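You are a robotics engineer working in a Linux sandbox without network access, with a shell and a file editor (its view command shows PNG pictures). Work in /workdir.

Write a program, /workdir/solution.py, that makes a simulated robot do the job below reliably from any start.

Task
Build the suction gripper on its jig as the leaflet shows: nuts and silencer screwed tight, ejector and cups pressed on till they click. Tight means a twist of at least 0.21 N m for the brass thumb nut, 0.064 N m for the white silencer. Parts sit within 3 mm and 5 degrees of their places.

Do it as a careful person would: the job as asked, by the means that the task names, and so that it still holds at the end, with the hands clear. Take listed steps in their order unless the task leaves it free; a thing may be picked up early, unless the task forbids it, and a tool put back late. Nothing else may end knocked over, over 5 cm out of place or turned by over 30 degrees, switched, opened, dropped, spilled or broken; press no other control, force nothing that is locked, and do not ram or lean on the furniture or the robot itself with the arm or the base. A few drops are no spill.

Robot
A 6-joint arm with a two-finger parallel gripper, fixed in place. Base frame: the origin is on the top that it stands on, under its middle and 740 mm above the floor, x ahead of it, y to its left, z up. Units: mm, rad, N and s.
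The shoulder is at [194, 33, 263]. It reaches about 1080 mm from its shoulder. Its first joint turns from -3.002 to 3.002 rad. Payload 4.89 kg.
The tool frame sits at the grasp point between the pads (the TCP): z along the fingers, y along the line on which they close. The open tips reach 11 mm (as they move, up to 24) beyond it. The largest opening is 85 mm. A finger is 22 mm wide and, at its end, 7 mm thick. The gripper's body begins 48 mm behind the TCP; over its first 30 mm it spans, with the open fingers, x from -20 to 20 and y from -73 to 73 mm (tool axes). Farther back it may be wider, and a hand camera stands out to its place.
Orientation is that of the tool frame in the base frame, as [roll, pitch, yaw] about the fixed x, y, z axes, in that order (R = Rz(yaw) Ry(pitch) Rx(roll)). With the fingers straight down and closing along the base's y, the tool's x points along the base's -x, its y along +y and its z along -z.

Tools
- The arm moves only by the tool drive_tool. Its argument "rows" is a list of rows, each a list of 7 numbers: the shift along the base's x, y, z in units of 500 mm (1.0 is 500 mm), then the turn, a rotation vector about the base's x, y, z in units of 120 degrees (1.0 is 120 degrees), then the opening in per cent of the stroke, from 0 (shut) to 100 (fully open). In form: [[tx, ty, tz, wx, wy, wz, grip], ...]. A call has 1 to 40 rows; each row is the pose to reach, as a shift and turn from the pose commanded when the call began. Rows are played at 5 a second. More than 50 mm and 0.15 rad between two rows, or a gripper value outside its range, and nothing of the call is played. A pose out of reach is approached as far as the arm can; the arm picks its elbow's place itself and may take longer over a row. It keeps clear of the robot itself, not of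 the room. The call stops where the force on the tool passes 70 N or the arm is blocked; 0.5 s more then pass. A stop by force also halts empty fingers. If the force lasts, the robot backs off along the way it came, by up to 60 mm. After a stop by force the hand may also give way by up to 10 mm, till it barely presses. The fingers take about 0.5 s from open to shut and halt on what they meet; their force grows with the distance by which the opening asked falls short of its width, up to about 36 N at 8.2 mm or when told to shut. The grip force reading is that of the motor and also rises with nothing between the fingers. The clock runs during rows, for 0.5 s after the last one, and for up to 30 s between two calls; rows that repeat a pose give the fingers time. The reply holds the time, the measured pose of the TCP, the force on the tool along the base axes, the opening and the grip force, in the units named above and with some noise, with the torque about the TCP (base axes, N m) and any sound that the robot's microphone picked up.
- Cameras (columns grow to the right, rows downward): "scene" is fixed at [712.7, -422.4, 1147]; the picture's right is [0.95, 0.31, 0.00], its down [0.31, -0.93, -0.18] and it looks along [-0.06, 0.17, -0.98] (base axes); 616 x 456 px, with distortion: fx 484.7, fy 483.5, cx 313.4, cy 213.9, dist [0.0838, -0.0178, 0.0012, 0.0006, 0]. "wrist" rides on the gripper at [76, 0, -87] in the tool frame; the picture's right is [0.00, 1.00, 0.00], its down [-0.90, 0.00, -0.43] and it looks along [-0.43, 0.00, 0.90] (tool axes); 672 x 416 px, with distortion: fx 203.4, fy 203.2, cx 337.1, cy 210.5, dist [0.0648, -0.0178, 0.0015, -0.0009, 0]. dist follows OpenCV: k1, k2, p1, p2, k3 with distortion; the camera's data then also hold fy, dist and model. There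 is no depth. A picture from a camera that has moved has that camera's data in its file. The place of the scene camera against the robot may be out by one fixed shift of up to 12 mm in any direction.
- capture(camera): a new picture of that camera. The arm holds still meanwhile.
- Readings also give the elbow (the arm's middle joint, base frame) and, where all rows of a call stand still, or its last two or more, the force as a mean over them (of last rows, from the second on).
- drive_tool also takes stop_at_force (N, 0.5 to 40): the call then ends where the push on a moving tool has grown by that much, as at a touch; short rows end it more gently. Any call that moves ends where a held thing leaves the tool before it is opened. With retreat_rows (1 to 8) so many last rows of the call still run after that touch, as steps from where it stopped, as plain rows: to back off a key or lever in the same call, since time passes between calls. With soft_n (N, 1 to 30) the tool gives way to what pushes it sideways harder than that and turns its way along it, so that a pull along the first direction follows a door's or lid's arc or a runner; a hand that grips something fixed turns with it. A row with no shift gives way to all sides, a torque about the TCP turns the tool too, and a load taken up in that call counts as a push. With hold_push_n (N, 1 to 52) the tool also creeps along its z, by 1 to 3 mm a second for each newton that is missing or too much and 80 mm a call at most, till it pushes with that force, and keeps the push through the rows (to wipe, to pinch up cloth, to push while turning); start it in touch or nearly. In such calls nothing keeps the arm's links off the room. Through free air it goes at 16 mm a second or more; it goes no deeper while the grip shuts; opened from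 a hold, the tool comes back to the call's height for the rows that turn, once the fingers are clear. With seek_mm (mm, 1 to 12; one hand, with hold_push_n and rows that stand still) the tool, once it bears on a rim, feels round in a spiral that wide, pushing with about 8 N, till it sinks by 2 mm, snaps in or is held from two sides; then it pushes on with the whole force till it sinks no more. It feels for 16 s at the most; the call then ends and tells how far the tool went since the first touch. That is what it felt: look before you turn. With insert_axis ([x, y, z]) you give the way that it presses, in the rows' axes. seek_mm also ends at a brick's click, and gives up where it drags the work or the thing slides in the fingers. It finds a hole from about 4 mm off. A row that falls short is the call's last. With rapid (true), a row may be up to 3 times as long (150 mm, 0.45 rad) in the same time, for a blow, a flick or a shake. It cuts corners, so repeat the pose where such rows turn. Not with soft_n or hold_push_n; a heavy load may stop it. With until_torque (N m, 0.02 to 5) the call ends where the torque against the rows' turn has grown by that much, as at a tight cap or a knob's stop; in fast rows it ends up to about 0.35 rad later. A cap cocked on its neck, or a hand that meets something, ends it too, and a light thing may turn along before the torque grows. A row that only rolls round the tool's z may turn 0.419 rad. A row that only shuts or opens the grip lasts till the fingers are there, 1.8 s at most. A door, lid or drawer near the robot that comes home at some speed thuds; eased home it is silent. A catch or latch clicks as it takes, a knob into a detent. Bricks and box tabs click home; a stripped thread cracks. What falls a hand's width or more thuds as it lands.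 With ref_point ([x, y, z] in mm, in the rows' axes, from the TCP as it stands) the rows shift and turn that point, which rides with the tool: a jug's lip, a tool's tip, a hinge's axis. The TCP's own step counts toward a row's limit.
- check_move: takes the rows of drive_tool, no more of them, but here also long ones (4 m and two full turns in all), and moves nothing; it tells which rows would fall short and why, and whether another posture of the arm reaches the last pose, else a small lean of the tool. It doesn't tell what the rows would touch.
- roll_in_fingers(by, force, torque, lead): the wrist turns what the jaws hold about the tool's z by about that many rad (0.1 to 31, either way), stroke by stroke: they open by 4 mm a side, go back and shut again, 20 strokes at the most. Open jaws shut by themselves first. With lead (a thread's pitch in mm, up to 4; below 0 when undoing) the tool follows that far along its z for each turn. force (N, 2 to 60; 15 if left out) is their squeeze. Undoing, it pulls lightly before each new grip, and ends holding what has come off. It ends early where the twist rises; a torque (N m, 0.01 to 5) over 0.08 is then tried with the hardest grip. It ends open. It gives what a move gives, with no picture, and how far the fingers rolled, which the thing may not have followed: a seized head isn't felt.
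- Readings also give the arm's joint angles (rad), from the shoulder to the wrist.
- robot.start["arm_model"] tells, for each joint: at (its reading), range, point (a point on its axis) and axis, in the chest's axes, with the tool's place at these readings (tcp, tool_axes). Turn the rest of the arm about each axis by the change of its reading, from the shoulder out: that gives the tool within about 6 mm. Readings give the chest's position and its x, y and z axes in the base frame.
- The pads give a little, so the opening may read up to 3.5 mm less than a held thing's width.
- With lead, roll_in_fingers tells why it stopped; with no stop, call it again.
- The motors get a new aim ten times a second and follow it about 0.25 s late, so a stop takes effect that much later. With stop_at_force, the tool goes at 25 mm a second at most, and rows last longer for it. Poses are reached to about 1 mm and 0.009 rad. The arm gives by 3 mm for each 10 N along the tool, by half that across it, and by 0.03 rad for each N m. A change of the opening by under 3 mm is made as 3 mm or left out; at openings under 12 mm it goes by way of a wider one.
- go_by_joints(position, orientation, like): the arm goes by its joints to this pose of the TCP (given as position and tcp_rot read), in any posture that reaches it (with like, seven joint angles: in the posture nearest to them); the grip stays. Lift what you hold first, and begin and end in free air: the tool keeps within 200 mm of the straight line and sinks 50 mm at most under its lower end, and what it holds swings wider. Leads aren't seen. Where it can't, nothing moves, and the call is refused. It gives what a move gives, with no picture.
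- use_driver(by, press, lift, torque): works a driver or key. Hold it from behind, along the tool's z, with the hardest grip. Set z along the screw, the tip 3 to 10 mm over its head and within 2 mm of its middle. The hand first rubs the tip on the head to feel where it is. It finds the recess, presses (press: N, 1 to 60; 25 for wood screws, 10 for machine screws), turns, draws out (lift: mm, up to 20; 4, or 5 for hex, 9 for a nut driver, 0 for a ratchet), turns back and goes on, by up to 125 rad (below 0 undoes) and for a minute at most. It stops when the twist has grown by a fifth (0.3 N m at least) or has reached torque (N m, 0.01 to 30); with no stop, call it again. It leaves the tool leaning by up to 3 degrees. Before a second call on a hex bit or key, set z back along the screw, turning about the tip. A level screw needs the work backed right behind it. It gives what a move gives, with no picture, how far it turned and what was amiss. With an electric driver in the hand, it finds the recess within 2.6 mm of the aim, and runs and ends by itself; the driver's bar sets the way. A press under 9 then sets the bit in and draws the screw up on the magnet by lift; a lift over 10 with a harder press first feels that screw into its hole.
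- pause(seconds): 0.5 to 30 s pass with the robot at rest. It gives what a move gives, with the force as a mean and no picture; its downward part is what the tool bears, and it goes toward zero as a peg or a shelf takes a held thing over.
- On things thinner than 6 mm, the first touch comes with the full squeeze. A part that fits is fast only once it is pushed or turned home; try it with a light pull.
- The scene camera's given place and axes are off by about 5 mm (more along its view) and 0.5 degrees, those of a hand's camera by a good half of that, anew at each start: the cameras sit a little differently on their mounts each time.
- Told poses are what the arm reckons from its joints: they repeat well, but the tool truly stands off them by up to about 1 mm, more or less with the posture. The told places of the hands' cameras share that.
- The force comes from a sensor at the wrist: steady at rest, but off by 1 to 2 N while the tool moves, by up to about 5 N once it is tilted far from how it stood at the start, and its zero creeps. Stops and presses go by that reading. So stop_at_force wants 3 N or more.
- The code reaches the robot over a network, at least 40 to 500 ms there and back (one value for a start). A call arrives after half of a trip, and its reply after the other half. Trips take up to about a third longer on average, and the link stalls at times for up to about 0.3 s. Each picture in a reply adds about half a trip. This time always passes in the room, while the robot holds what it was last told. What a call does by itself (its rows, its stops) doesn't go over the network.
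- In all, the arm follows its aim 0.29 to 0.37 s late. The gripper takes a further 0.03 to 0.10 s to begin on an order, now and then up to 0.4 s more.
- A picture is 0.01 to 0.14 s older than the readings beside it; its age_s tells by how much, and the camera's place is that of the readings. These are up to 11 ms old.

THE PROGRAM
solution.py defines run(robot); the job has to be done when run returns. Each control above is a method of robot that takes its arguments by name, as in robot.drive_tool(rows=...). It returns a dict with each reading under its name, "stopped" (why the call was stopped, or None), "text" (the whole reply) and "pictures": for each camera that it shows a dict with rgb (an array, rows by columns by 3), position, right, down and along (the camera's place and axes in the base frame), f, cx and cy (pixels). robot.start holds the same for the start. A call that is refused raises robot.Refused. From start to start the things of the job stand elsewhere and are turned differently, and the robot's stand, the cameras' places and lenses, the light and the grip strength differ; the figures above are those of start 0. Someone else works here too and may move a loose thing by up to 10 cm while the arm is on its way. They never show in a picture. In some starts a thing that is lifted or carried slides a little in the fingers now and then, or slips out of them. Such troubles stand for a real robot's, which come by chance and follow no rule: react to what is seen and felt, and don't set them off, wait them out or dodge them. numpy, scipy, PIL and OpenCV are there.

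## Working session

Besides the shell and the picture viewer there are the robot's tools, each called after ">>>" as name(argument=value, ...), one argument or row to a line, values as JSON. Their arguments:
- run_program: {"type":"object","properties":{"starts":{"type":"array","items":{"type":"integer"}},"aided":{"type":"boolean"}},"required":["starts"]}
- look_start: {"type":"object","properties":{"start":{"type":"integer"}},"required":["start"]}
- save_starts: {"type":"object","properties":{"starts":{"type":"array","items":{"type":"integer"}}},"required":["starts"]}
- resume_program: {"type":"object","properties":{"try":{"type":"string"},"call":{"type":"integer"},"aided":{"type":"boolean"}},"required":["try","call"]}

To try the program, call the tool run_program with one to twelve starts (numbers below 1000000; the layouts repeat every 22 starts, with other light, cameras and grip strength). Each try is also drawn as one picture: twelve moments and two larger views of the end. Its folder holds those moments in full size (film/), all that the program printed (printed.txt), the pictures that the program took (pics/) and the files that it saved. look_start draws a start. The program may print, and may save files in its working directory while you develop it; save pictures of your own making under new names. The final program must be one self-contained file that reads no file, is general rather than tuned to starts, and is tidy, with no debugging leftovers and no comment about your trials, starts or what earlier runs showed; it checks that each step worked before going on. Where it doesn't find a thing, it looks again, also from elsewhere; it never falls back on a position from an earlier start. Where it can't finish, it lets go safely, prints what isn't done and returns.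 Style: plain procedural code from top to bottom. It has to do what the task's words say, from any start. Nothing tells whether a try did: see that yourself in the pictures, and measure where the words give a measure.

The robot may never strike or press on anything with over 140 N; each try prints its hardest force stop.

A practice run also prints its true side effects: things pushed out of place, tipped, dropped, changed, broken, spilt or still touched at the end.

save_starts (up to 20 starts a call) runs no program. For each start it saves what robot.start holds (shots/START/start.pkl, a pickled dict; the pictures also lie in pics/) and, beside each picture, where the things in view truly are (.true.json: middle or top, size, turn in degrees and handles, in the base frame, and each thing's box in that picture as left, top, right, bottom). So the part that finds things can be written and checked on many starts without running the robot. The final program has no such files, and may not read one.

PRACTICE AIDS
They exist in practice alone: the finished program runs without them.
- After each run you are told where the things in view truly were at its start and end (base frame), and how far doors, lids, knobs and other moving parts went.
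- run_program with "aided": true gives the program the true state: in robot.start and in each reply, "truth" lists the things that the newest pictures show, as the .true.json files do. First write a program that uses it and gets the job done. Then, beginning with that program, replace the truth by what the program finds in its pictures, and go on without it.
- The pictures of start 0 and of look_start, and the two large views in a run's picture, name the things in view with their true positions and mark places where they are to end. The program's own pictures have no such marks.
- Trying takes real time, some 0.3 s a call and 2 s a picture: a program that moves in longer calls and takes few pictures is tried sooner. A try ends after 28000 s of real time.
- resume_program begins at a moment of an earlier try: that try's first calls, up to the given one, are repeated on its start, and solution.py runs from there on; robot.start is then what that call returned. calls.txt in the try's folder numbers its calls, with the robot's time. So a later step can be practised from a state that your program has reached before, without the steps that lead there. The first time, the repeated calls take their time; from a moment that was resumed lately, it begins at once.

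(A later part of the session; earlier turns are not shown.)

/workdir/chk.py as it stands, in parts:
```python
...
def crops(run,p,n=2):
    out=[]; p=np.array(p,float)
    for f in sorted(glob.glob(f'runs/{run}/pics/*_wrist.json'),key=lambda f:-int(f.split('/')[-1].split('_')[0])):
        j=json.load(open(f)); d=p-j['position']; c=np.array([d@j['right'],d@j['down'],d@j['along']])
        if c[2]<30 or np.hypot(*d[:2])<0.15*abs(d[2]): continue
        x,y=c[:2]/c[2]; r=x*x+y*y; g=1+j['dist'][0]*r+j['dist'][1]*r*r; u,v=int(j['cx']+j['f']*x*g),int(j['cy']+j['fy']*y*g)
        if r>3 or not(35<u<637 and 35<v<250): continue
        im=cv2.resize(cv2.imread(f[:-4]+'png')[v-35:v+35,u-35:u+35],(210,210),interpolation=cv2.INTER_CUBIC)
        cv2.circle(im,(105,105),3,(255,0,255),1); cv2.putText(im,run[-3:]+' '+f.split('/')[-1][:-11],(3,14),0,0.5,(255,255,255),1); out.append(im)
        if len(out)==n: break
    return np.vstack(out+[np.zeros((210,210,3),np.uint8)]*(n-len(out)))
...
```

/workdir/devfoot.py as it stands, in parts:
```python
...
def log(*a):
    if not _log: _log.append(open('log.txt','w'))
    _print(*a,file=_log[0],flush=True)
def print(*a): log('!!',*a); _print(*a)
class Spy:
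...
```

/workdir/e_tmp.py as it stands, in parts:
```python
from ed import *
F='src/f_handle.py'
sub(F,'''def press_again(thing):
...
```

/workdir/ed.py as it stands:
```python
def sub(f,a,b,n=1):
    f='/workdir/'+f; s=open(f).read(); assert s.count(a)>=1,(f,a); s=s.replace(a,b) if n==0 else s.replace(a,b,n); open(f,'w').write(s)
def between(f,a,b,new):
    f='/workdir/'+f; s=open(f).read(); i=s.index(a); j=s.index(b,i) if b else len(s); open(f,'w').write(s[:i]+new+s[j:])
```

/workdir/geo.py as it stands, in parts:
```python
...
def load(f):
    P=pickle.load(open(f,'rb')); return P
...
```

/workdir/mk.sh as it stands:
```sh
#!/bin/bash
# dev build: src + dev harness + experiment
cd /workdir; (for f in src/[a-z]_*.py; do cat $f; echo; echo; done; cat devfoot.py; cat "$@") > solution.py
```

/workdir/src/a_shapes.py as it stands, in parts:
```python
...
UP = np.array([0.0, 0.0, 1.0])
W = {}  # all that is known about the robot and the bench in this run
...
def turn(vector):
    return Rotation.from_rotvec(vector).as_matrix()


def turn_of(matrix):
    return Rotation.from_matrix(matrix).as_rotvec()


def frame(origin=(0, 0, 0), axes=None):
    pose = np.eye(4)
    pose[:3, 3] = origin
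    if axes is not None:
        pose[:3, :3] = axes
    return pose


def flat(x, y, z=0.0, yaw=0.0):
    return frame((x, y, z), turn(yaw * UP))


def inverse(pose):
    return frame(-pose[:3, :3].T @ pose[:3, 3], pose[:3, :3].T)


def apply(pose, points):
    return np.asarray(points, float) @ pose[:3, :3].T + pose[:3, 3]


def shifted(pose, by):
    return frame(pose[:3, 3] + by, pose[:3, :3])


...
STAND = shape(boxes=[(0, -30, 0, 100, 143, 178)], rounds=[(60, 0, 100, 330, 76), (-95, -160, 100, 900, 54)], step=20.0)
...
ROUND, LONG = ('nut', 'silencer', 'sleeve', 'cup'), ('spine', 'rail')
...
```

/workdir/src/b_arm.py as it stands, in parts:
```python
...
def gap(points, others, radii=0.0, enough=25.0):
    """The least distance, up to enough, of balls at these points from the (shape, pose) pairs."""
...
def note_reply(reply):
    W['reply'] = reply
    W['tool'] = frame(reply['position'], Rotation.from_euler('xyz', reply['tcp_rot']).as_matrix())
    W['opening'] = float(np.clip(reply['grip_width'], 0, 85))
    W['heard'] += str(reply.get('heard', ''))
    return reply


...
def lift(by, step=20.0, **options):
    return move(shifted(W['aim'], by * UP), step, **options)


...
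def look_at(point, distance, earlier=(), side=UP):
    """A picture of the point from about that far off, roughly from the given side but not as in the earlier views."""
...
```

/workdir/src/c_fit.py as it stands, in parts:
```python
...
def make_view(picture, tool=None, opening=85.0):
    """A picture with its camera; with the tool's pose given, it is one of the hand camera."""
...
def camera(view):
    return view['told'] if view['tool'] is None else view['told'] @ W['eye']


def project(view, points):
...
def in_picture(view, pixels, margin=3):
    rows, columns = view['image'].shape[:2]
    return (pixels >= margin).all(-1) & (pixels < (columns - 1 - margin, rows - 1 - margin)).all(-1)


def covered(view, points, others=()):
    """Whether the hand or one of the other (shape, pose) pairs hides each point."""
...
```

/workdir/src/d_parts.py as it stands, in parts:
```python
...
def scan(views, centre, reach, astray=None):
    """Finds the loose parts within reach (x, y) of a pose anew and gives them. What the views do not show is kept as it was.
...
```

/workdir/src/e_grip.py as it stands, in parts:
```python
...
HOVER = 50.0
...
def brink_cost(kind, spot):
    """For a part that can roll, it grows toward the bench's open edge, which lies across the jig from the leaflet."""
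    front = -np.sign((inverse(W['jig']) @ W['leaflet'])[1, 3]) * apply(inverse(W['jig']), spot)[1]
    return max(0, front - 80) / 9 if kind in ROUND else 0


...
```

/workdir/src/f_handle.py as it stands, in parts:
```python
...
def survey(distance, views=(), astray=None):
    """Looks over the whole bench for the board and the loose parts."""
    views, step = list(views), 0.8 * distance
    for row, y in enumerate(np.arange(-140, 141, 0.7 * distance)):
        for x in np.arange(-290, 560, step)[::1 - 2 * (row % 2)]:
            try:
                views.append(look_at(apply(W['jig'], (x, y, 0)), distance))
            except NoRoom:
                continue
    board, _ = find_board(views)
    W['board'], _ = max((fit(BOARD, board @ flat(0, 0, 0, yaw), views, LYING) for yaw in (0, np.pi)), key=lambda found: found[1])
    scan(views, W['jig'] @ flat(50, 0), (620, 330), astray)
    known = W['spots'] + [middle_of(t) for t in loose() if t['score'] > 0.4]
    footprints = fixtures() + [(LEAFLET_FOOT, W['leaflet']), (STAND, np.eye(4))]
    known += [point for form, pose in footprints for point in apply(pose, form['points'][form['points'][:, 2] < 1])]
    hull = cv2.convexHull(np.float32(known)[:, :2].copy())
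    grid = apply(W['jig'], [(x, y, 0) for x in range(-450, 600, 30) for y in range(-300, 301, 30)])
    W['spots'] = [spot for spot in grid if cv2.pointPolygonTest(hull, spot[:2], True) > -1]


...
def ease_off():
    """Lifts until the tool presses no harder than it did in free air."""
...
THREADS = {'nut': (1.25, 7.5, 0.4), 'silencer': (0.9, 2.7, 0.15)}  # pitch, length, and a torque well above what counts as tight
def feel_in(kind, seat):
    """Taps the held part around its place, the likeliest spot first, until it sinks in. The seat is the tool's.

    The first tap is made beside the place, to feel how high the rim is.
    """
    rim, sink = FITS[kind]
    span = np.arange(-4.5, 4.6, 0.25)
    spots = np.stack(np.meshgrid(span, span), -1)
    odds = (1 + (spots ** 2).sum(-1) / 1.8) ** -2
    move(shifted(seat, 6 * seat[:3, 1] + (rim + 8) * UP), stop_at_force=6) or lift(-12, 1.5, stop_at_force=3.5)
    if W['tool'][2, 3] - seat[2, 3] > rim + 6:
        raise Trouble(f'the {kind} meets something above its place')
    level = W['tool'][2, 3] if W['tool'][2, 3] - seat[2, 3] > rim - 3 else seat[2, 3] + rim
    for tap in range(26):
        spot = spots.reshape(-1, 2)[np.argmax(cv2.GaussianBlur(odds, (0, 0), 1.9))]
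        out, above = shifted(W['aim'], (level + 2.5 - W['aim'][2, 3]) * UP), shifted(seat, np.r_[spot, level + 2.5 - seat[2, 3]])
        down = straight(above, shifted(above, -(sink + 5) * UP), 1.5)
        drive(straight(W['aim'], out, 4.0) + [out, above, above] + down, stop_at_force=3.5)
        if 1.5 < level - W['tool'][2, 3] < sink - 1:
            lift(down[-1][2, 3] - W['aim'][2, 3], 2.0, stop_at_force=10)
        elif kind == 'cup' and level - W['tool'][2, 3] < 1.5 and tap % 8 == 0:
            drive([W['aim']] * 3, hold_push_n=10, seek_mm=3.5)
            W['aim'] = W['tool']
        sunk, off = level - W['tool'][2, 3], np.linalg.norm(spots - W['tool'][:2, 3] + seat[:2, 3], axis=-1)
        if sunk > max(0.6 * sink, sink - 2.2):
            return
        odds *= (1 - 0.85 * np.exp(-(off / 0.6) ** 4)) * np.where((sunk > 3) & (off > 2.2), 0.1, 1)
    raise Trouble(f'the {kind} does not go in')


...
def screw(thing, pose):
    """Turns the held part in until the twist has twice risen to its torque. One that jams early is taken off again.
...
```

View /workdir/v/m.png

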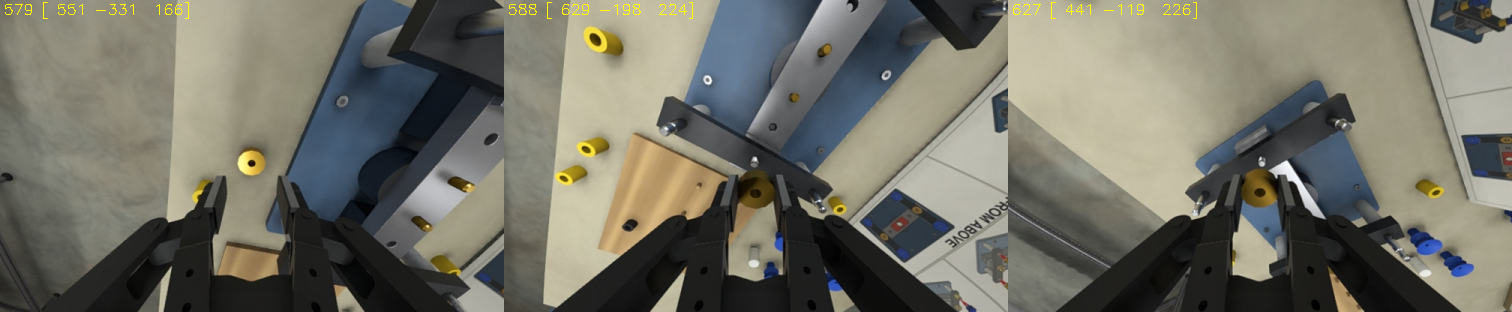

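```bash
cd /workdir; cp -r src src_old11; python3 - <<'E'
from ed import sub
f='src/f_handle.py'
sub(f,"""    for tap in range(26):
""","""    if kind == 'nut':  # it sinks so little that a rim felt too low would hide it
        level = max(level, seat[2, 3] + rim - 0.5)
    for tap in range(26):
        if tap and kind in THREADS and all(lift(2.5, 1.25, stop_at_force=3.5) for _ in range(2)):
            return  # the thread has caught and holds it down
""")
E
cat > x18.py <<'E'
def run(robot):
    try:
        W.clear(); W.update(robot=Spy(robot,582), eye=np.eye(4), things=[], spots=[], misses=[], cleared=[], held=None, handled=None, begun=None, grip=0.0, width=29.5, heard='')
        note_reply(robot.start); W['aim']=W['tool']; log(robot.start['position'],robot.start['force'],robot.start['grip_width'],robot.start['finger_force'])
        pose=flat(*W['tool'][:2,3],70); thing=dict(kind='nut',pose=pose,placed=False); W.update(held=thing,in_hand=inverse(W['tool'])@shifted(pose,7.3*UP),free=np.array([0,0,-0.5]))
        caught=all(lift(2.5, 1.25, stop_at_force=3.5) for _ in range(2)); log('caught',caught)
        ease_off(); screw(thing,pose); lift(HOVER); lift(100)
    except BaseException: log(traceback.format_exc())
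E
./mk.sh x18.py; python3 -c "import solution"
cat > t90.py <<'E'
import json,glob,sys,time,numpy as np,cv2
G={}
exec('\n'.join(open(f).read() for f in sorted(glob.glob('src/[a-z]_*.py'))),G); globals().update(G)
run_='runs/052_start219/pics/'
def pic(n):
    j=json.load(open(f'{run_}{n:03d}_wrist.json')); j['rgb']=cv2.imread(f'{run_}{n:03d}_wrist.png')[...,::-1]; return j
mount=frame((76,0,-87),turn(turn_of(np.array([[0,1,0],[-0.9,0,-0.43],[-0.43,0,0.9]]).T)))
W.update(eye=np.eye(4),things=[],held=None,jig=flat(600,40),leaflet=flat(684,250,0,-0.12),mount=mount)
ns=sorted(int(f.split('/')[-1][:-11]) for f in glob.glob(run_+'*_wrist.json'))
def view(n):
    p=pic(n); v=make_view(p); return make_view(p,v['told']@inverse(mount),85.0)
target=np.array([-26,285,11.])
ims=[]
for n in ns[-45:]:
    v=view(n); u=project(v,target[None]); vis=in_picture(v,u)[0] and not covered(v,target[None],[(STAND,np.eye(4))])[0]
    print(n,camera(v)[:3,3].round(),'VIS' if vis else '',u[0].round() if vis else '',end='; ')
    if vis:
        im=cv2.imread(f'{run_}{n:03d}_wrist.png'); cv2.circle(im,tuple(u[0].astype(int)),14,(255,0,255),1); cv2.putText(im,str(n),(3,14),0,.5,(0,255,255)); ims.append(cv2.resize(im,(504,312),interpolation=cv2.INTER_AREA))
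ims=(ims+[np.zeros((312,504,3),np.uint8)]*6)[:6]; cv2.imwrite('v/m.png',np.vstack([np.hstack(ims[:3]),np.hstack(ims[3:])]))
E
python3 t90.py
```

```text
735 [606. -99. 217.]  ; 741 [794. -72. 217.]  ; 747 [976. -47. 217.]  ; 753 [1043. -108.  238.]  ; 759 [1046.   52.  237.]  ; 765 [976. 121. 217.]  ; 771 [784. 121. 216.]  ; 777 [592. 121. 217.]  ; 783 [400. 121. 216.]  ; 791 [452. -99. 298.]  ; 797 [697. -27. 298.] VIS [ 39. 354.]; 803 [716. -28. 298.]  ; 809 [887. -40. 243.]  ; 815 [878. 132. 243.]  ; 821 [696. 132. 298.]  ; 827 [432. 132. 298.]  ; 833 [411. 233. 298.] VIS [139. 281.]; 839 [ 410. -126.  217.]  ; 845 [606. -99. 217.]  ; 851 [794. -72. 217.]  ; 858 [975. -46. 216.]  ; 864 [1043. -108.  237.]  ; 870 [1047.   52.  238.]  ; 876 [976. 122. 216.]  ; 882 [784. 122. 216.]  ; 888 [592. 121. 216.]  ; 894 [400. 121. 216.]  ; 901 [452. -99. 298.]  ; 907 [697. -28. 298.]  ; 913 [715. -28. 298.]  ; 919 [886. -41. 243.]  ; 925 [879. 133. 243.]  ; 932 [696. 132. 298.]  ; 938 [432. 132. 298.]  ; 944 [411. 232. 298.] VIS [140. 281.]; 950 [ 410. -125.  217.]  ; 956 [606. -99. 216.]  ; 962 [794. -72. 217.]  ; 968 [976. -46. 216.]  ; 974 [1043. -107.  238.]  ; 980 [1046.   52.  237.]  ; 986 [975. 122. 217.]  ; 992 [783. 122. 217.]  ; 998 [591. 121. 217.]  ; 1004 [399. 121. 216.]  ; 
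```

View /workdir/v/m.png

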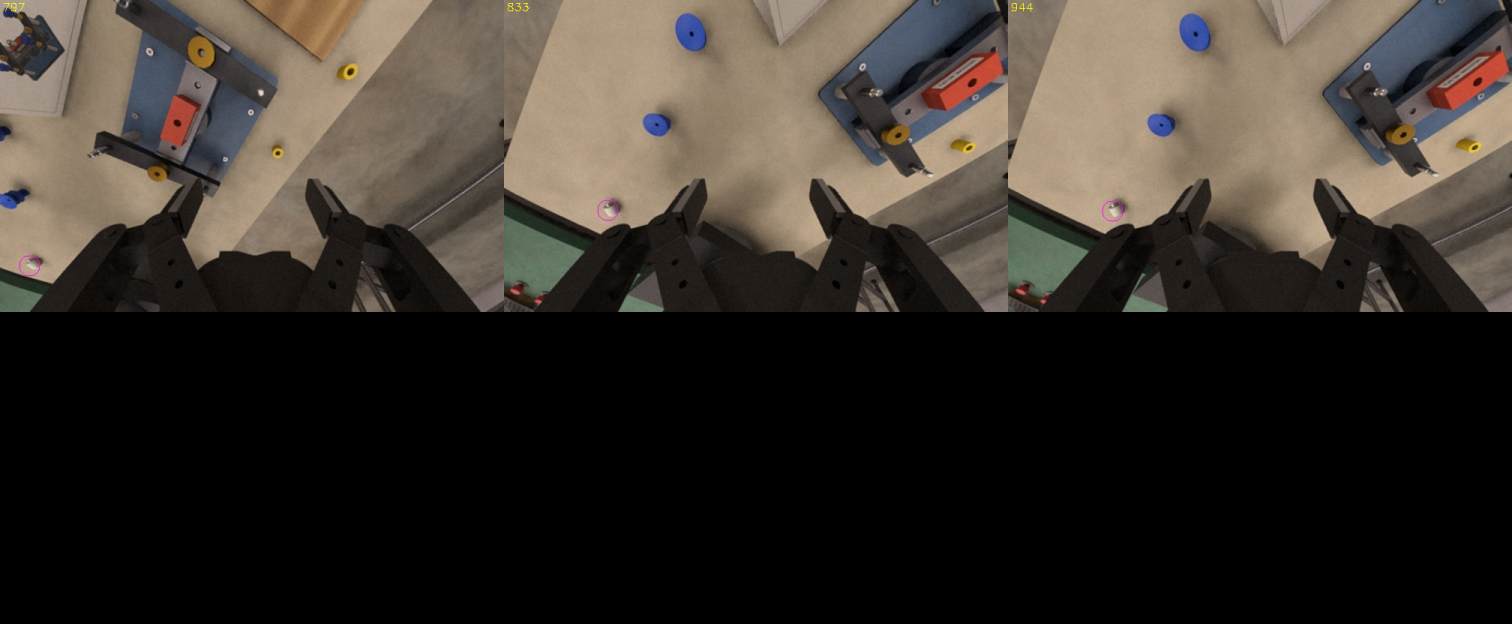

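```bash
cd /workdir; python3 - <<'E'
from ed import sub
f='src/f_handle.py'
sub(f,'''    """Looks over the whole bench for the board and the loose parts."""
    views, step = list(views), 0.8 * distance
    for row, y in enumerate(np.arange(-140, 141, 0.7 * distance)):
        for x in np.arange(-290, 560, step)[::1 - 2 * (row % 2)]:
            try:
                views.append(look_at(apply(W['jig'], (x, y, 0)), distance))
            except NoRoom:
                continue
''','''    """Looks over the bench for the board and the loose parts; for a part that has gone astray, also beside the robot's stand."""
    views, columns = list(views), np.arange(-290, 560, 0.8 * distance)
    places = [(x, y, 0) for row, y in enumerate(np.arange(-140, 141, 0.7 * distance)) for x in columns[::1 - 2 * (row % 2)]]
    for place in apply(W['jig'], places + bool(astray) * [(-560, y, 0) for y in (300, 80, -140)]):
        try:
            if distance_from(STAND, place) > 0:
                views.append(look_at(place, distance))
        except NoRoom:
            continue
'''.replace("distance_from(STAND, place) > 0","gap(place[None] + UP, [(STAND, np.eye(4))]) > 0"))
sub(f,"    scan(views, W['jig'] @ flat(50, 0), (620, 330), astray)\n","""    middle, reach = ((-50, 25), (720, 355)) if astray else ((50, 0), (620, 330))
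    scan(views, W['jig'] @ flat(*middle), reach, astray)
""")
f='src/e_grip.py'
sub(f,'''    """For a part that can roll, it grows toward the bench's open edge, which lies across the jig from the leaflet."""
    front = -np.sign((inverse(W['jig']) @ W['leaflet'])[1, 3]) * apply(inverse(W['jig']), spot)[1]
    return max(0, front - 80) / 9 if kind in ROUND else 0
''','''    """For a part that can roll, it grows toward the robot's end of the bench and toward the edge that the leaflet faces."""
    x, y, _ = apply(inverse(W['jig']), spot)
    front = -y * np.sign((inverse(W['jig']) @ W['leaflet'])[1, 3])
    return max(0, front - 80, -x - 330) / 9 if kind in ROUND else 0
''')
E
sed -n 1,33p mock.py | cut -c1-260; grep -n "survey(" src/*.py
```

```text
from dv import *
import dv, os
G=dv.__dict__
JIGS={0:(600,-110),1:(500,-360),2:(650,-10),3:(500,-260),4:(550,-310),5:(550,-60),6:(537.4,99,45),7:(600,-160),8:(500,-260),9:(500,-360),10:(600,-60),11:(500,-360),12:(450,-310),13:(650,-110),14:(500,-360),15:(360.6,417.2,45),16:(450,-310),17:(550,-160),18:(55
rng=np.random.default_rng(int(os.environ.get("SEED",0)))
class R:
    Refused=ZeroDivisionError
    def __init__(s,n):
        s.start=pickle.load(open(f'/workdir/shots/{n}/start.pkl','rb')); s.T=frame(s.start['position'],Rotation.from_euler('xyz',s.start['tcp_rot']).as_matrix()); s.aim=s.T
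        s.m=inverse(s.T)@make_view(s.start['pictures']['wrist'])['told']
        j=JIGS[n]; s.jig=flat(j[0],j[1],0,np.radians(j[2]) if len(j)>2 else 0); s.board=s.jig@flat(305,-40.5); s.leaf=true_leaflet(n)
        if s.leaf is None: s.leaf=s.jig@flat(20,200)
        W.clear(); W.update(jig=s.jig,board=s.board); s.things=true_things(n); s.held=None; s.w=85.; s.calls=0; s.pics=0; s.rows=0; s.ev=[]; s.F=0; s.hit=set(); s.leafheld=None
        if os.environ.get('FLIP'):
            for kind in os.environ['FLIP'].split(','):
                t=[t for t in s.things if t['kind']==kind][0]; t['pose']=resting(kind,middle_of(t),t['pose'][:3,:3]@turn((np.pi/(2 if kind in('rail','spine') else 1),0,0)))
    def reply(s,stopped=None,**k):
        s.calls+=1
        return dict(position=s.T[:3,3].round(1).tolist(),tcp_rot=Rotation.from_matrix(s.T[:3,:3]).as_euler('xyz').round(3).tolist(),text='',stopped=stopped,grip_width=s.w,finger_force=30. if s.held or s.leafheld is not None else 0.,force=[0,0,0],**{'joint angl
    def stop_height(s,p,force):
        k=s.held['kind']; sp=s.jig@flat(0,0,40)
        goals={'spine':[(0,0,0)],'rail':[(95*a,0,16) for a in BOTH],'nut':[(95*a,0,30) for a in BOTH],'ejector':[(0,0,16)],'silencer':[(0,0,34)],'sleeve':[(95*a,80*b,30) for a in BOTH for b in BOTH],'cup':[(95*a,80*b,52) for a in BOTH for b in BOTH]}[k]
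        for g in apply(sp,goals):
            d=np.linalg.norm(g[:2]-p[:2,3])
            if d<6 and p[2,3]>g[2]-3 and tilt_of(p)<.1: return g[2]+(FITS[k][0] if d>0.8 and p[2,3]>g[2]+FITS[k][0]-1.6 or d>2 else 0 if force>20 else FITS[k][0]-FITS[k][1])
        return resting(k,apply(p,SHAPES[k]['middle']),p[:3,:3])[2,3]
    def drive_tool(s,rows,stop_at_force=None,**kw):
        assert 1<=len(rows)<=40; base=s.aim; prev=base; stopped=None; k={}
        for r in rows:
            s.rows+=1
            T=frame(base[:3,3]+500*np.array(r[:3]),turn(np.radians(120)*np.array(r[3:6]))@base[:3,:3]); d=inverse(prev)@T
            assert np.linalg.norm(d[:3,3])<=50 and np.linalg.norm(turn_of(d[:3,:3]))<=.15,(d,len(rows)); prev=T
            q=joints_for(T)
src/f_handle.py:57:def survey(distance, views=(), astray=None):
src/f_handle.py:107:            survey(distance, astray=kind)
src/f_handle.py:596:    survey(330, until_done(find_bench))
src/f_handle.py:598:        survey(330)
```

```bash
cd /workdir; ls; cat final.sh; cat mk.sh; cat x18.py; wc -l src/*
```

```text
__pycache__
a.txt
bench.py
cal.pkl
cal2.pkl
chk.py
ck.py
cm.npy
devfoot.py
devlib.py
dv.py
e1.py
e2.py
e3.py
e_tmp.py
ed.py
final.sh
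fuzz.py
fz_a.txt
fz_b.txt
fz_c.txt
geo.py
h4.npy
inhand.pkl
inhand0.pkl
inhand1.pkl
kin.py
m1.py
m2.py
m3.py
m4.py
m5.py
m6.py
m7.py
m_d2.py
m_d3.py
m_d4.py
m_d5.py
m_d6.py
m_d7.py
m_dbg.py
mall.sh
mk.sh
mkck.py
mkck2.py
mock.py
mock0.py
mock_a.txt
mock_b.txt
mont.py
p1.py
p2.py
p3.py
p4.py
pics
runs
sbench.py
shots
sm.sh
sol_v050.py
sol_v052.py
solution.py
sp.py
sp2.py
src
src_old1
src_old10
src_old11
src_old2
src_old3
src_old4
src_old5
src_old6
src_old7
src_old8
src_old9
st.py
start0
stuck.pkl
t1.py
t10.py
t11.py
t12.py
t13.py
t14.py
t15.py
t16.py
t2.py
t20.py
t21.py
t22.py
t23.py
t24.py
t25.py
t26.py
t27.py
t28.py
t3.py
t30.py
t31.py
t32.py
t33.py
t34.py
t4.py
t40.py
t41.py
t42.py
t43.py
t44.py
t45.py
t46.py
t47.py
t48.py
t5.py
t50.py
t51.py
t52.py
t6.py
t60.py
t61.py
t62.py
t63.py
t64.py
t7.py
t70.py
t71.py
t72.py
t73.py
t74.py
t75.py
t76.py
t77.py
t78.py
t79.py
t8.py
t80.py
t9.py
t90.py
tab.py
tones.pkl
v
x1.py
x10.py
x11.py
x12.py
x13.py
x14.py
x15.py
x16.py
x17.py
x18.py
x2.py
x3.py
x4.py
x5.py
x6.py
x7.py
x8.py
x9.py
xs.py
#!/bin/bash
cd /workdir; python3 - <<'P'
import glob
open('solution.py','w').write('\n\n\n'.join(open(f).read().strip('\n') for f in sorted(glob.glob('src/[a-z]_*.py')))+'\n')
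P
#!/bin/bash
# dev build: src + dev harness + experiment
cd /workdir; (for f in src/[a-z]_*.py; do cat $f; echo; echo; done; cat devfoot.py; cat "$@") > solution.py
def run(robot):
    try:
        W.clear(); W.update(robot=Spy(robot,582), eye=np.eye(4), things=[], spots=[], misses=[], cleared=[], held=None, handled=None, begun=None, grip=0.0, width=29.5, heard='')
        note_reply(robot.start); W['aim']=W['tool']; log(robot.start['position'],robot.start['force'],robot.start['grip_width'],robot.start['finger_force'])
        pose=flat(*W['tool'][:2,3],70); thing=dict(kind='nut',pose=pose,placed=False); W.update(held=thing,in_hand=inverse(W['tool'])@shifted(pose,7.3*UP),free=np.array([0,0,-0.5]))
        caught=all(lift(2.5, 1.25, stop_at_force=3.5) for _ in range(2)); log('caught',caught)
        ease_off(); screw(thing,pose); lift(HOVER); lift(100)
    except BaseException: log(traceback.format_exc())
  226 src/a_shapes.py
  314 src/b_arm.py
  123 src/c_fit.py
  137 src/d_find.py
  268 src/d_parts.py
  215 src/e_grip.py
  636 src/f_handle.py
 1919 total
```

```bash
cd /workdir; diff -r src_old11 src
```

```text
diff -r src_old11/e_grip.py src/e_grip.py
128,130c128,131
<     """For a part that can roll, it grows toward the bench's open edge, which lies across the jig from the leaflet."""
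<     front = -np.sign((inverse(W['jig']) @ W['leaflet'])[1, 3]) * apply(inverse(W['jig']), spot)[1]
<     return max(0, front - 80) / 9 if kind in ROUND else 0
---
>     """For a part that can roll, it grows toward the robot's end of the bench and toward the edge that the leaflet faces."""
>     x, y, _ = apply(inverse(W['jig']), spot)
>     front = -y * np.sign((inverse(W['jig']) @ W['leaflet'])[1, 3])
>     return max(0, front - 80, -x - 330) / 9 if kind in ROUND else 0
diff -r src_old11/f_handle.py src/f_handle.py
58,65c58,66
<     """Looks over the whole bench for the board and the loose parts."""
<     views, step = list(views), 0.8 * distance
<     for row, y in enumerate(np.arange(-140, 141, 0.7 * distance)):
<         for x in np.arange(-290, 560, step)[::1 - 2 * (row % 2)]:
<             try:
<                 views.append(look_at(apply(W['jig'], (x, y, 0)), distance))
<             except NoRoom:
<                 continue
---
>     """Looks over the bench for the board and the loose parts; for a part that has gone astray, also beside the robot's stand."""
>     views, columns = list(views), np.arange(-290, 560, 0.8 * distance)
>     places = [(x, y, 0) for row, y in enumerate(np.arange(-140, 141, 0.7 * distance)) for x in columns[::1 - 2 * (row % 2)]]
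>     for place in apply(W['jig'], places + bool(astray) * [(-560, y, 0) for y in (300, 80, -140)]):
>         try:
>             if gap(place[None] + UP, [(STAND, np.eye(4))]) > 0:
>                 views.append(look_at(place, distance))
>         except NoRoom:
>             continue
68c69,70
<     scan(views, W['jig'] @ flat(50, 0), (620, 330), astray)
---
>     middle, reach = ((-50, 25), (720, 355)) if astray else ((50, 0), (620, 330))
>     scan(views, W['jig'] @ flat(*middle), reach, astray)
354a357,358
>     if kind == 'nut':  # it sinks so little that a rim felt too low would hide it
>         level = max(level, seat[2, 3] + rim - 0.5)
355a360,361
>         if tap and kind in THREADS and all(lift(2.5, 1.25, stop_at_force=3.5) for _ in range(2)):
>             return  # the thread has caught and holds it down
```

```bash
cd /workdir; sed -n 1,330p src/f_handle.py
```

```text
# ---------------------------------------------------------------- looking around

def look_around(place, distance, count, side=UP):
    views = []
    for _ in range(count):
        views.append(look_at(place, distance, views, side))
    return views


def spot_jig(views):
    W['tone'] = np.log(np.median([view['image'] for view in views], (0, 1, 2)) + 10)
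    W['jig'], score = find_jig(views)
    return score > 0.5


def find_bench():
    """Finds the jig, the leaflet and the board, and with the jig the true seat of the hand camera. Gives the views of the jig."""
    views = [make_view(W['robot'].capture(camera='scene')['pictures']['scene'])]
    travel(raised(W['aim'], 400), 85)
    if not spot_jig(views):
        views = look_around(AHEAD, 560, 3)
        if not spot_jig(views):
            raise Trouble('the jig is not to be seen')
    note_bench_tone(views)
    sighting = find_leaflet(views)
    high = look_at(W['jig'][:3, 3], 540)
    note_bench_tone([high])
    W['jig'], _ = search([high], jig_marks(13), W['jig'], (40, 40, 0.2), (10, 10, 0.07))
    W['board'], _ = find_board([high])
    W['leaflet'], _ = max(sighting, find_leaflet([high]), key=lambda found: found[1])
    if (inverse(W['jig']) @ W['board'])[0, 3] < 0:
        W['jig'] = W['jig'] @ flat(0, 0, 0, np.pi)
    fronts = leaflet_views()
    fit_leaflet(fronts)
    views = look_around(apply(W['jig'], (0, 0, 35)), 230, 3)
    if not calibrate([high] + views):
        raise Trouble('the views of the jig do not agree')
    note_bench_tone(views)
    fit_leaflet(fronts)
    return views


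def leaflet_views():
    face = W['leaflet'] @ LEAFLET_LEAN
    return look_around(apply(face, (0, 0, 160)), 400, 2, -face[:3, 1])


def fit_leaflet(views):
    """Measures where the leaflet stands, at its last known place or near it. Says whether the views show it."""
    near, score = search(views, leaflet_marks(), W['leaflet'], (135, 135, 0.4), (15, 15, 0.1))
    face, share = max((fit(LEAFLET, start @ LEAFLET_LEAN, views, LYING, spreads=spreads) for start in (W['leaflet'], near)
                       for spreads in (COARSE, (8, 6) + COARSE)), key=lambda found: found[1])
    W['leaflet'] = face @ inverse(LEAFLET_LEAN) if share > 0.35 else near if score > 0.5 else W['leaflet']
    return share > 0.35


def survey(distance, views=(), astray=None):
    """Looks over the bench for the board and the loose parts; for a part that has gone astray, also beside the robot's stand."""
    views, columns = list(views), np.arange(-290, 560, 0.8 * distance)
    places = [(x, y, 0) for row, y in enumerate(np.arange(-140, 141, 0.7 * distance)) for x in columns[::1 - 2 * (row % 2)]]
    for place in apply(W['jig'], places + bool(astray) * [(-560, y, 0) for y in (300, 80, -140)]):
        try:
            if gap(place[None] + UP, [(STAND, np.eye(4))]) > 0:
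                views.append(look_at(place, distance))
        except NoRoom:
            continue
    board, _ = find_board(views)
    W['board'], _ = max((fit(BOARD, board @ flat(0, 0, 0, yaw), views, LYING) for yaw in (0, np.pi)), key=lambda found: found[1])
    middle, reach = ((-50, 25), (720, 355)) if astray else ((50, 0), (620, 330))
    scan(views, W['jig'] @ flat(*middle), reach, astray)
    known = W['spots'] + [middle_of(t) for t in loose() if t['score'] > 0.4]
    footprints = fixtures() + [(LEAFLET_FOOT, W['leaflet']), (STAND, np.eye(4))]
    known += [point for form, pose in footprints for point in apply(pose, form['points'][form['points'][:, 2] < 1])]
    hull = cv2.convexHull(np.float32(known)[:, :2].copy())
    grid = apply(W['jig'], [(x, y, 0) for x in range(-450, 600, 30) for y in range(-300, 301, 30)])
    W['spots'] = [spot for spot in grid if cv2.pointPolygonTest(hull, spot[:2], True) > -1]


def doubt(thing):
    """Grows with each try that has failed at the part's place."""
    return 0.08 * sum(np.linalg.norm(miss[:3, 3] - middle_of(thing)) < 45 for miss in W['misses'])


def inspect(thing):
    """Looks closely at a part. Gives it as it truly lies, or None, after a wider look, if it is not there."""
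    place, astray = middle_of(thing), thing['kind'] if thing['high'] else None
    views = look_around(place, 190, 1)
    for least in (0.4, 0.3, 0.18 + min(0.15, doubt(thing))):
        views.append(look_at(place, 190, views))
        forget(thing)
        found = [t for t in scan(views, flat(*place[:2]), (70, 70), astray)
                 if t['kind'] == thing['kind'] and np.linalg.norm(middle_of(t) - place) < 60]
        if not found:
            break
        thing = min(found, key=lambda t: np.linalg.norm(middle_of(t) - place) / t['score'] ** 2)
        if thing['score'] > least:
            return thing
    forget(thing)
    scan(look_around(place, 300, 2), flat(*place[:2]), (170, 170), astray)
    return None


def locate(kind):
    """A loose part of this kind, freshly seen from near by."""
    for distance in (None, 330, 240):
        if distance:
            survey(distance, astray=kind)
        for _ in range(3):
            thing = loose(kind) and inspect(max(loose(kind), key=lambda t: t['score'] - doubt(t)))
            if thing:
                return thing
    raise Missing(f'no loose {kind} is to be found')


def colour_at(kind, pose, view, others):
    view['sight'] = clear_sight(view, others, apply(pose, body_points(kind))[:, 2].mean())
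    return colour_match(kind, pose, [view])[0]


# ---------------------------------------------------------------- picking up and setting down

def well_held(kind, width):
    """Whether the fingers stand as far apart as the part is wide. A cup gives, so they may stand closer on it."""
    return holding() and (0.45 * width if kind == 'cup' else width - 7) < W['opening'] < width + 3


def grasp(thing, tool, width, opening):
    kind, others = thing['kind'], scenery(thing)
    W['misses'].append(tool)
    travel(shifted(tool, HOVER * UP), opening)
    view = look()
    freedom = STANDING if kind in ROUND and abs(thing['pose'][2, 2]) > 0.93 else LYING
    pose, share = fit(SHAPES[kind], thing['pose'], [view], freedom, others)
    if share < 0.25 or colour_at(kind, pose, view, others) < 0.1 or np.linalg.norm(pose[:3, 3] - thing['pose'][:3, 3]) > 6:
        raise Trouble(f'the {kind} is not where it was')
    tool, thing['pose'] = pose @ inverse(thing['pose']) @ tool, pose
    settle(shifted(tool, 20 * UP))
    lift(-20, 5, stop_at_force=6)
    if W['tool'][2, 3] > tool[2, 3] + 3:
        raise Trouble(f'the fingers met something above the {kind}')
    set_grip(0)
    if not well_held(kind, width):
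        raise Trouble(f'the fingers did not close on the {kind}')
    W.update(held=thing, handled=thing, in_hand=squared(kind, inverse(W['tool']) @ pose), width=width)


def pick(thing, tool, width, opening):
    """Takes the part and lifts it: straight up, or slantwise from under the edge of the robot's stand."""
    grasp(thing, tool, width, opening)
    sheltered = clearance(thing['kind'], thing['pose'], [(STAND, np.eye(4))]) < 6
    move(shifted(W['aim'], HOVER * UP + 20 * sheltered * unit((middle_of(thing) - SHOULDER) * (1, 1, 0))), 20)
    W['misses'].pop()


def measure_in_hand(view):
    """Sees how the part sits in the fingers: much as it was gripped, slid down between them, or slid and swivelled a long way."""
    kind, tool, gripped, fits = W['held']['kind'], W['tool'], W['tool'] @ W['in_hand'], []
    across, view['sight'] = tool[:3, 1], clear_sight(view, [], lowest(kind, gripped) - 20)
    down = unit(across[2] * across - UP)
    axes = np.stack([np.cross(across, down), across, down], 1)
    cases = [(0, 0, 0, (1, 0.05, 0.002), FINE)] + [(0.07, slide, 0, (0.05, 8, 0.002), COARSE) for slide in (0, 5, 10, 15)]
    for angle in [0] if kind in ROUND else 0.18 * np.arange(-2, 3):
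        cases.append((0.2 if angle or kind in ROUND else 0.13, 0, angle, (8, 8, 0.3), (6, 5) + COARSE))
    for penalty, slide, angle, (x, z, swivel), spreads in cases:
        start = shifted(turned(gripped, angle * across, apply(tool, (0, 0, tip_reach(W['width']) - 5))), slide * down)
        pose, share = fit(SHAPES[kind], start, [view], (x, 0.1, z, 0.002, swivel, 0.002), spreads=spreads, axes=axes)
        change = inverse(gripped) @ pose
        slight = swivel > 0.1 and np.linalg.norm(change[:3, 3]) < 5 and tilt_of(change) < 0.1
        colour = 0 if kind in LONG else max(0, colour_match(kind, pose, [view])[0])
        fits.append((share + 0.5 * colour - penalty - 0.12 * slight, pose))
    W['in_hand'] = inverse(tool) @ max(fits, key=lambda found: found[0])[1]


def ease_off():
    """Lifts until the tool presses no harder than it did in free air."""
    for _ in range(5):
        push = W['reply']['force'][2] - W['free'][2]
        if push < 2.5:
            break
        lift(0.28 * push)


def let_go():
    thing, W['held'] = W['held'], None
    thing['pose'] = W['tool'] @ W['in_hand']
    set_grip(W['width'] + 10)


def set_aside():
    """Sets the held part down on a free spot of the bench or, for want of one, back where it was."""
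    thing, kind = W['held'], W['held']['kind']
    spot = free_rest(thing, shifted(W['aim'], -HOVER * UP), W['in_hand'], W['width'])
    rest = thing['pose'] if spot is None else spot
    travel(shifted(rest @ inverse(W['in_hand']), HOVER * UP))
    measure_in_hand(look())
    tool = rest @ inverse(W['in_hand'])
    settle(shifted(tool, HOVER * UP))
    lift(8 - HOVER, 5, stop_at_force=5) or lift(-14, 1.5, stop_at_force=3.5)
    if spot is not None and W['tool'][2, 3] > tool[2, 3] + 6 and 'baulked' not in thing:
        W['spots'], thing['baulked'] = [place for place in W['spots'] if np.linalg.norm(place[:2] - rest[:2, 3]) > 70], True
        raise Trouble(f'something lies where the {kind} was to go')
    ease_off()
    let_go()
    W['handled'], thing['high'] = None, thing['high'] and spot is None
    back = W['aim'] @ frame(-40 * abs(W['aim'][2, 1]) * UP)  # a finger that lies under the part is drawn out first
    drive(straight(W['aim'], back, 10.0) + straight(back, shifted(back, HOVER * UP), 20.0))


def grip_to_move(thing):
    """A grip by which the part can be set down on a free spot, or None."""
    grip = best_grip(thing, final=False)
    if grip and free_rest(thing, grip[0], squared(thing['kind'], inverse(grip[0]) @ thing['pose']), grip[1]) is None:
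        W['misses'].append(grip[0])
        return None
    return grip


def drag(thing):
    """Draws a part that the fingers can't get around toward open space, with their tips pressed on its top."""
    ends = best_drag(thing)
    if ends is None:
        raise NoRoom(f"there is no room to move the {thing['kind']}")
    W['misses'].append(ends[0])
    over, shift = shifted(ends[0], 6 * UP), (ends[1] - ends[0])[:3, 3]
    set_grip(0)
    travel(over @ frame(-HOVER * UP))
    if not move(over, 5, stop_at_force=5) and lift(-12, 1.5, stop_at_force=4):
        lift(-2)
        move(shifted(W['aim'], shift), 3, stop_at_force=12)
        thing['pose'] = shifted(thing['pose'], (W['tool'] - over)[:3, 3] * (1, 1, 0))
    over = shifted(W['aim'], max(0, over[2, 3] - W['aim'][2, 3]) * UP)
    outside = over @ frame(-HOVER * UP)
    drive([over] * 2 + straight(over, outside, 10.0) + straight(outside, shifted(outside, HOVER * UP), 20.0))


def hindering_neighbour(thing):
    """The nearest loose part that can be moved, where it is only such parts that keep the hand from this one."""
    apart = [(clearance(thing['kind'], thing['pose'], [(SHAPES[t['kind']], t['pose'])]), t) for t in loose() if t is not thing]
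    near, things = [t for space, t in sorted(apart, key=lambda pair: pair[0]) if space < 60 and t['score'] > 0.3], W['things']
    W['things'] = [t for t in things if not any(t is other for other in near)]
    try:
        freed = near and grip_to_move(thing)
    finally:
        W['things'] = things
    return next((t for t in near if freed and grip_to_move(t)), None)


def move_aside(thing):
    """Sets the part down in the open. Where the hand has no room for that, it moves a neighbour or drags the part instead."""
    grip = grip_to_move(thing)
    if grip is None:
        W['misses'].append(thing['pose'])
        neighbour = hindering_neighbour(thing)
        if neighbour is None:
            return drag(thing)
        thing = inspect(neighbour)
        grip = thing and grip_to_move(thing)
    if not grip:
        raise NoRoom('there is no room to move a neighbouring part')
    pick(thing, *grip)
    set_aside()


# ---------------------------------------------------------------- the leaflet

def leaflet_hold(path):
    """The tool's pose on the leaflet's top edge, in the leaflet's frame, that the arm can follow the path with, or None."""
    others = scenery() + [(STAND, np.eye(4))]

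    def hindrance(hold):
        gaps = [arm_gap(pose @ hold @ frame(-back * UP), others + [(LEAFLET_ROOM, pose @ LEAFLET_LEAN)]) for pose in path for back in (0, 70)]
        return 0 if min(gaps) > 10 else np.inf

    holds = [LEAFLET_LEAN @ frame((x, 2, 296), turn(np.pi * heading(yaw))) for x in (0, -30, 30) for yaw in (0, np.pi / 2)]
    return cheapest([(abs(hold[0, 3]) / 10 + wrist_cost(path[0] @ hold), hold) for hold in holds], hindrance)


def carry_leaflet(goal):
    """Takes the leaflet by its top edge and stands it at the goal."""
    if not fit_leaflet(leaflet_views()):
        raise Trouble('the leaflet is not where it was')
    start = W['leaflet']
    path = [shifted(pose, 8 * UP) for pose in [start] + straight(start, goal, 20.0)]
    hold = leaflet_hold(path)
    if hold is None:
        raise Trouble('the leaflet is out of reach')
    travel(start @ hold @ frame(-70 * UP), 50)
    try:
        if move(start @ hold, 10, stop_at_force=5):
            raise Trouble('the fingers met the leaflet too early')
        W['free'] = np.array(W['reply']['force'])
        set_grip(0)
        if not drive([pose @ hold for pose in path]):
            move(shifted(goal @ hold, -3 * UP), 1.5, stop_at_force=4)
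            ease_off()
        W['leaflet'] = flat(*(W['tool'] @ inverse(hold))[:2, 3], 0, yaw_of(W['tool'] @ inverse(hold)))
    finally:
        set_grip(50)
        move(W['aim'] @ frame(-70 * UP), 20)
    if not fit_leaflet(leaflet_views()):
        raise Trouble('the leaflet did not come along')
    return np.linalg.norm(W['leaflet'][:2, 3] - goal[:2, 3]) < 15


def leaflet_in_way():
    """Whether the arm would meet the leaflet over a corner of the jig or over one of the parts."""
    corners = [(apply(W['jig'], (95 * s, 80 * t, 70)), 4) for s, t in product(BOTH, BOTH)]
    for place, needed in corners + [(middle_of(t), -15) for t in loose() if t['score'] > 0.3]:
        inward = np.arctan2(*(SHOULDER - place)[1::-1])
        tools = [frame(place + 20 * UP, tool_axes(inward, lean)) for lean in sorted(np.arange(-4, 5) * 0.2, key=abs)]
        tools = [tool for tool in tools if in_range(joints_for(tool))]
        if tools and arm_gap(tools[0], [(LEAFLET_ROOM, W['leaflet'] @ LEAFLET_LEAN)]) < needed:
            return True
    return False


def make_room():
    """Moves the leaflet along the bench, away from the arm, as far as the bench is bare. Says whether it had anywhere to go."""
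    home, along = W['leaflet'], W['jig'][:3, 0]
    view = look_at(apply(home, (380, 90, 0)), 380)
    sight, by = clear_sight(view, room()), 0
    while by < 320:
        strip = apply(home, [(210, y, 0) for y in range(0, 200, 8)]) + (by + 30) * along
        pixels = project(view, strip)[None]
        taken = sample(sight, pixels) * in_picture(view, pixels) * (1 - sample(layers(view)['bench'], pixels))
        if taken.sum() > 4 or gap(strip + 5 * UP, scenery()) < 10 or leaflet_hold([home, shifted(home, (by + 30) * along)]) is None:
            break
        by += 10
    if by >= 40:
        W['leaflet_home'] = home
```

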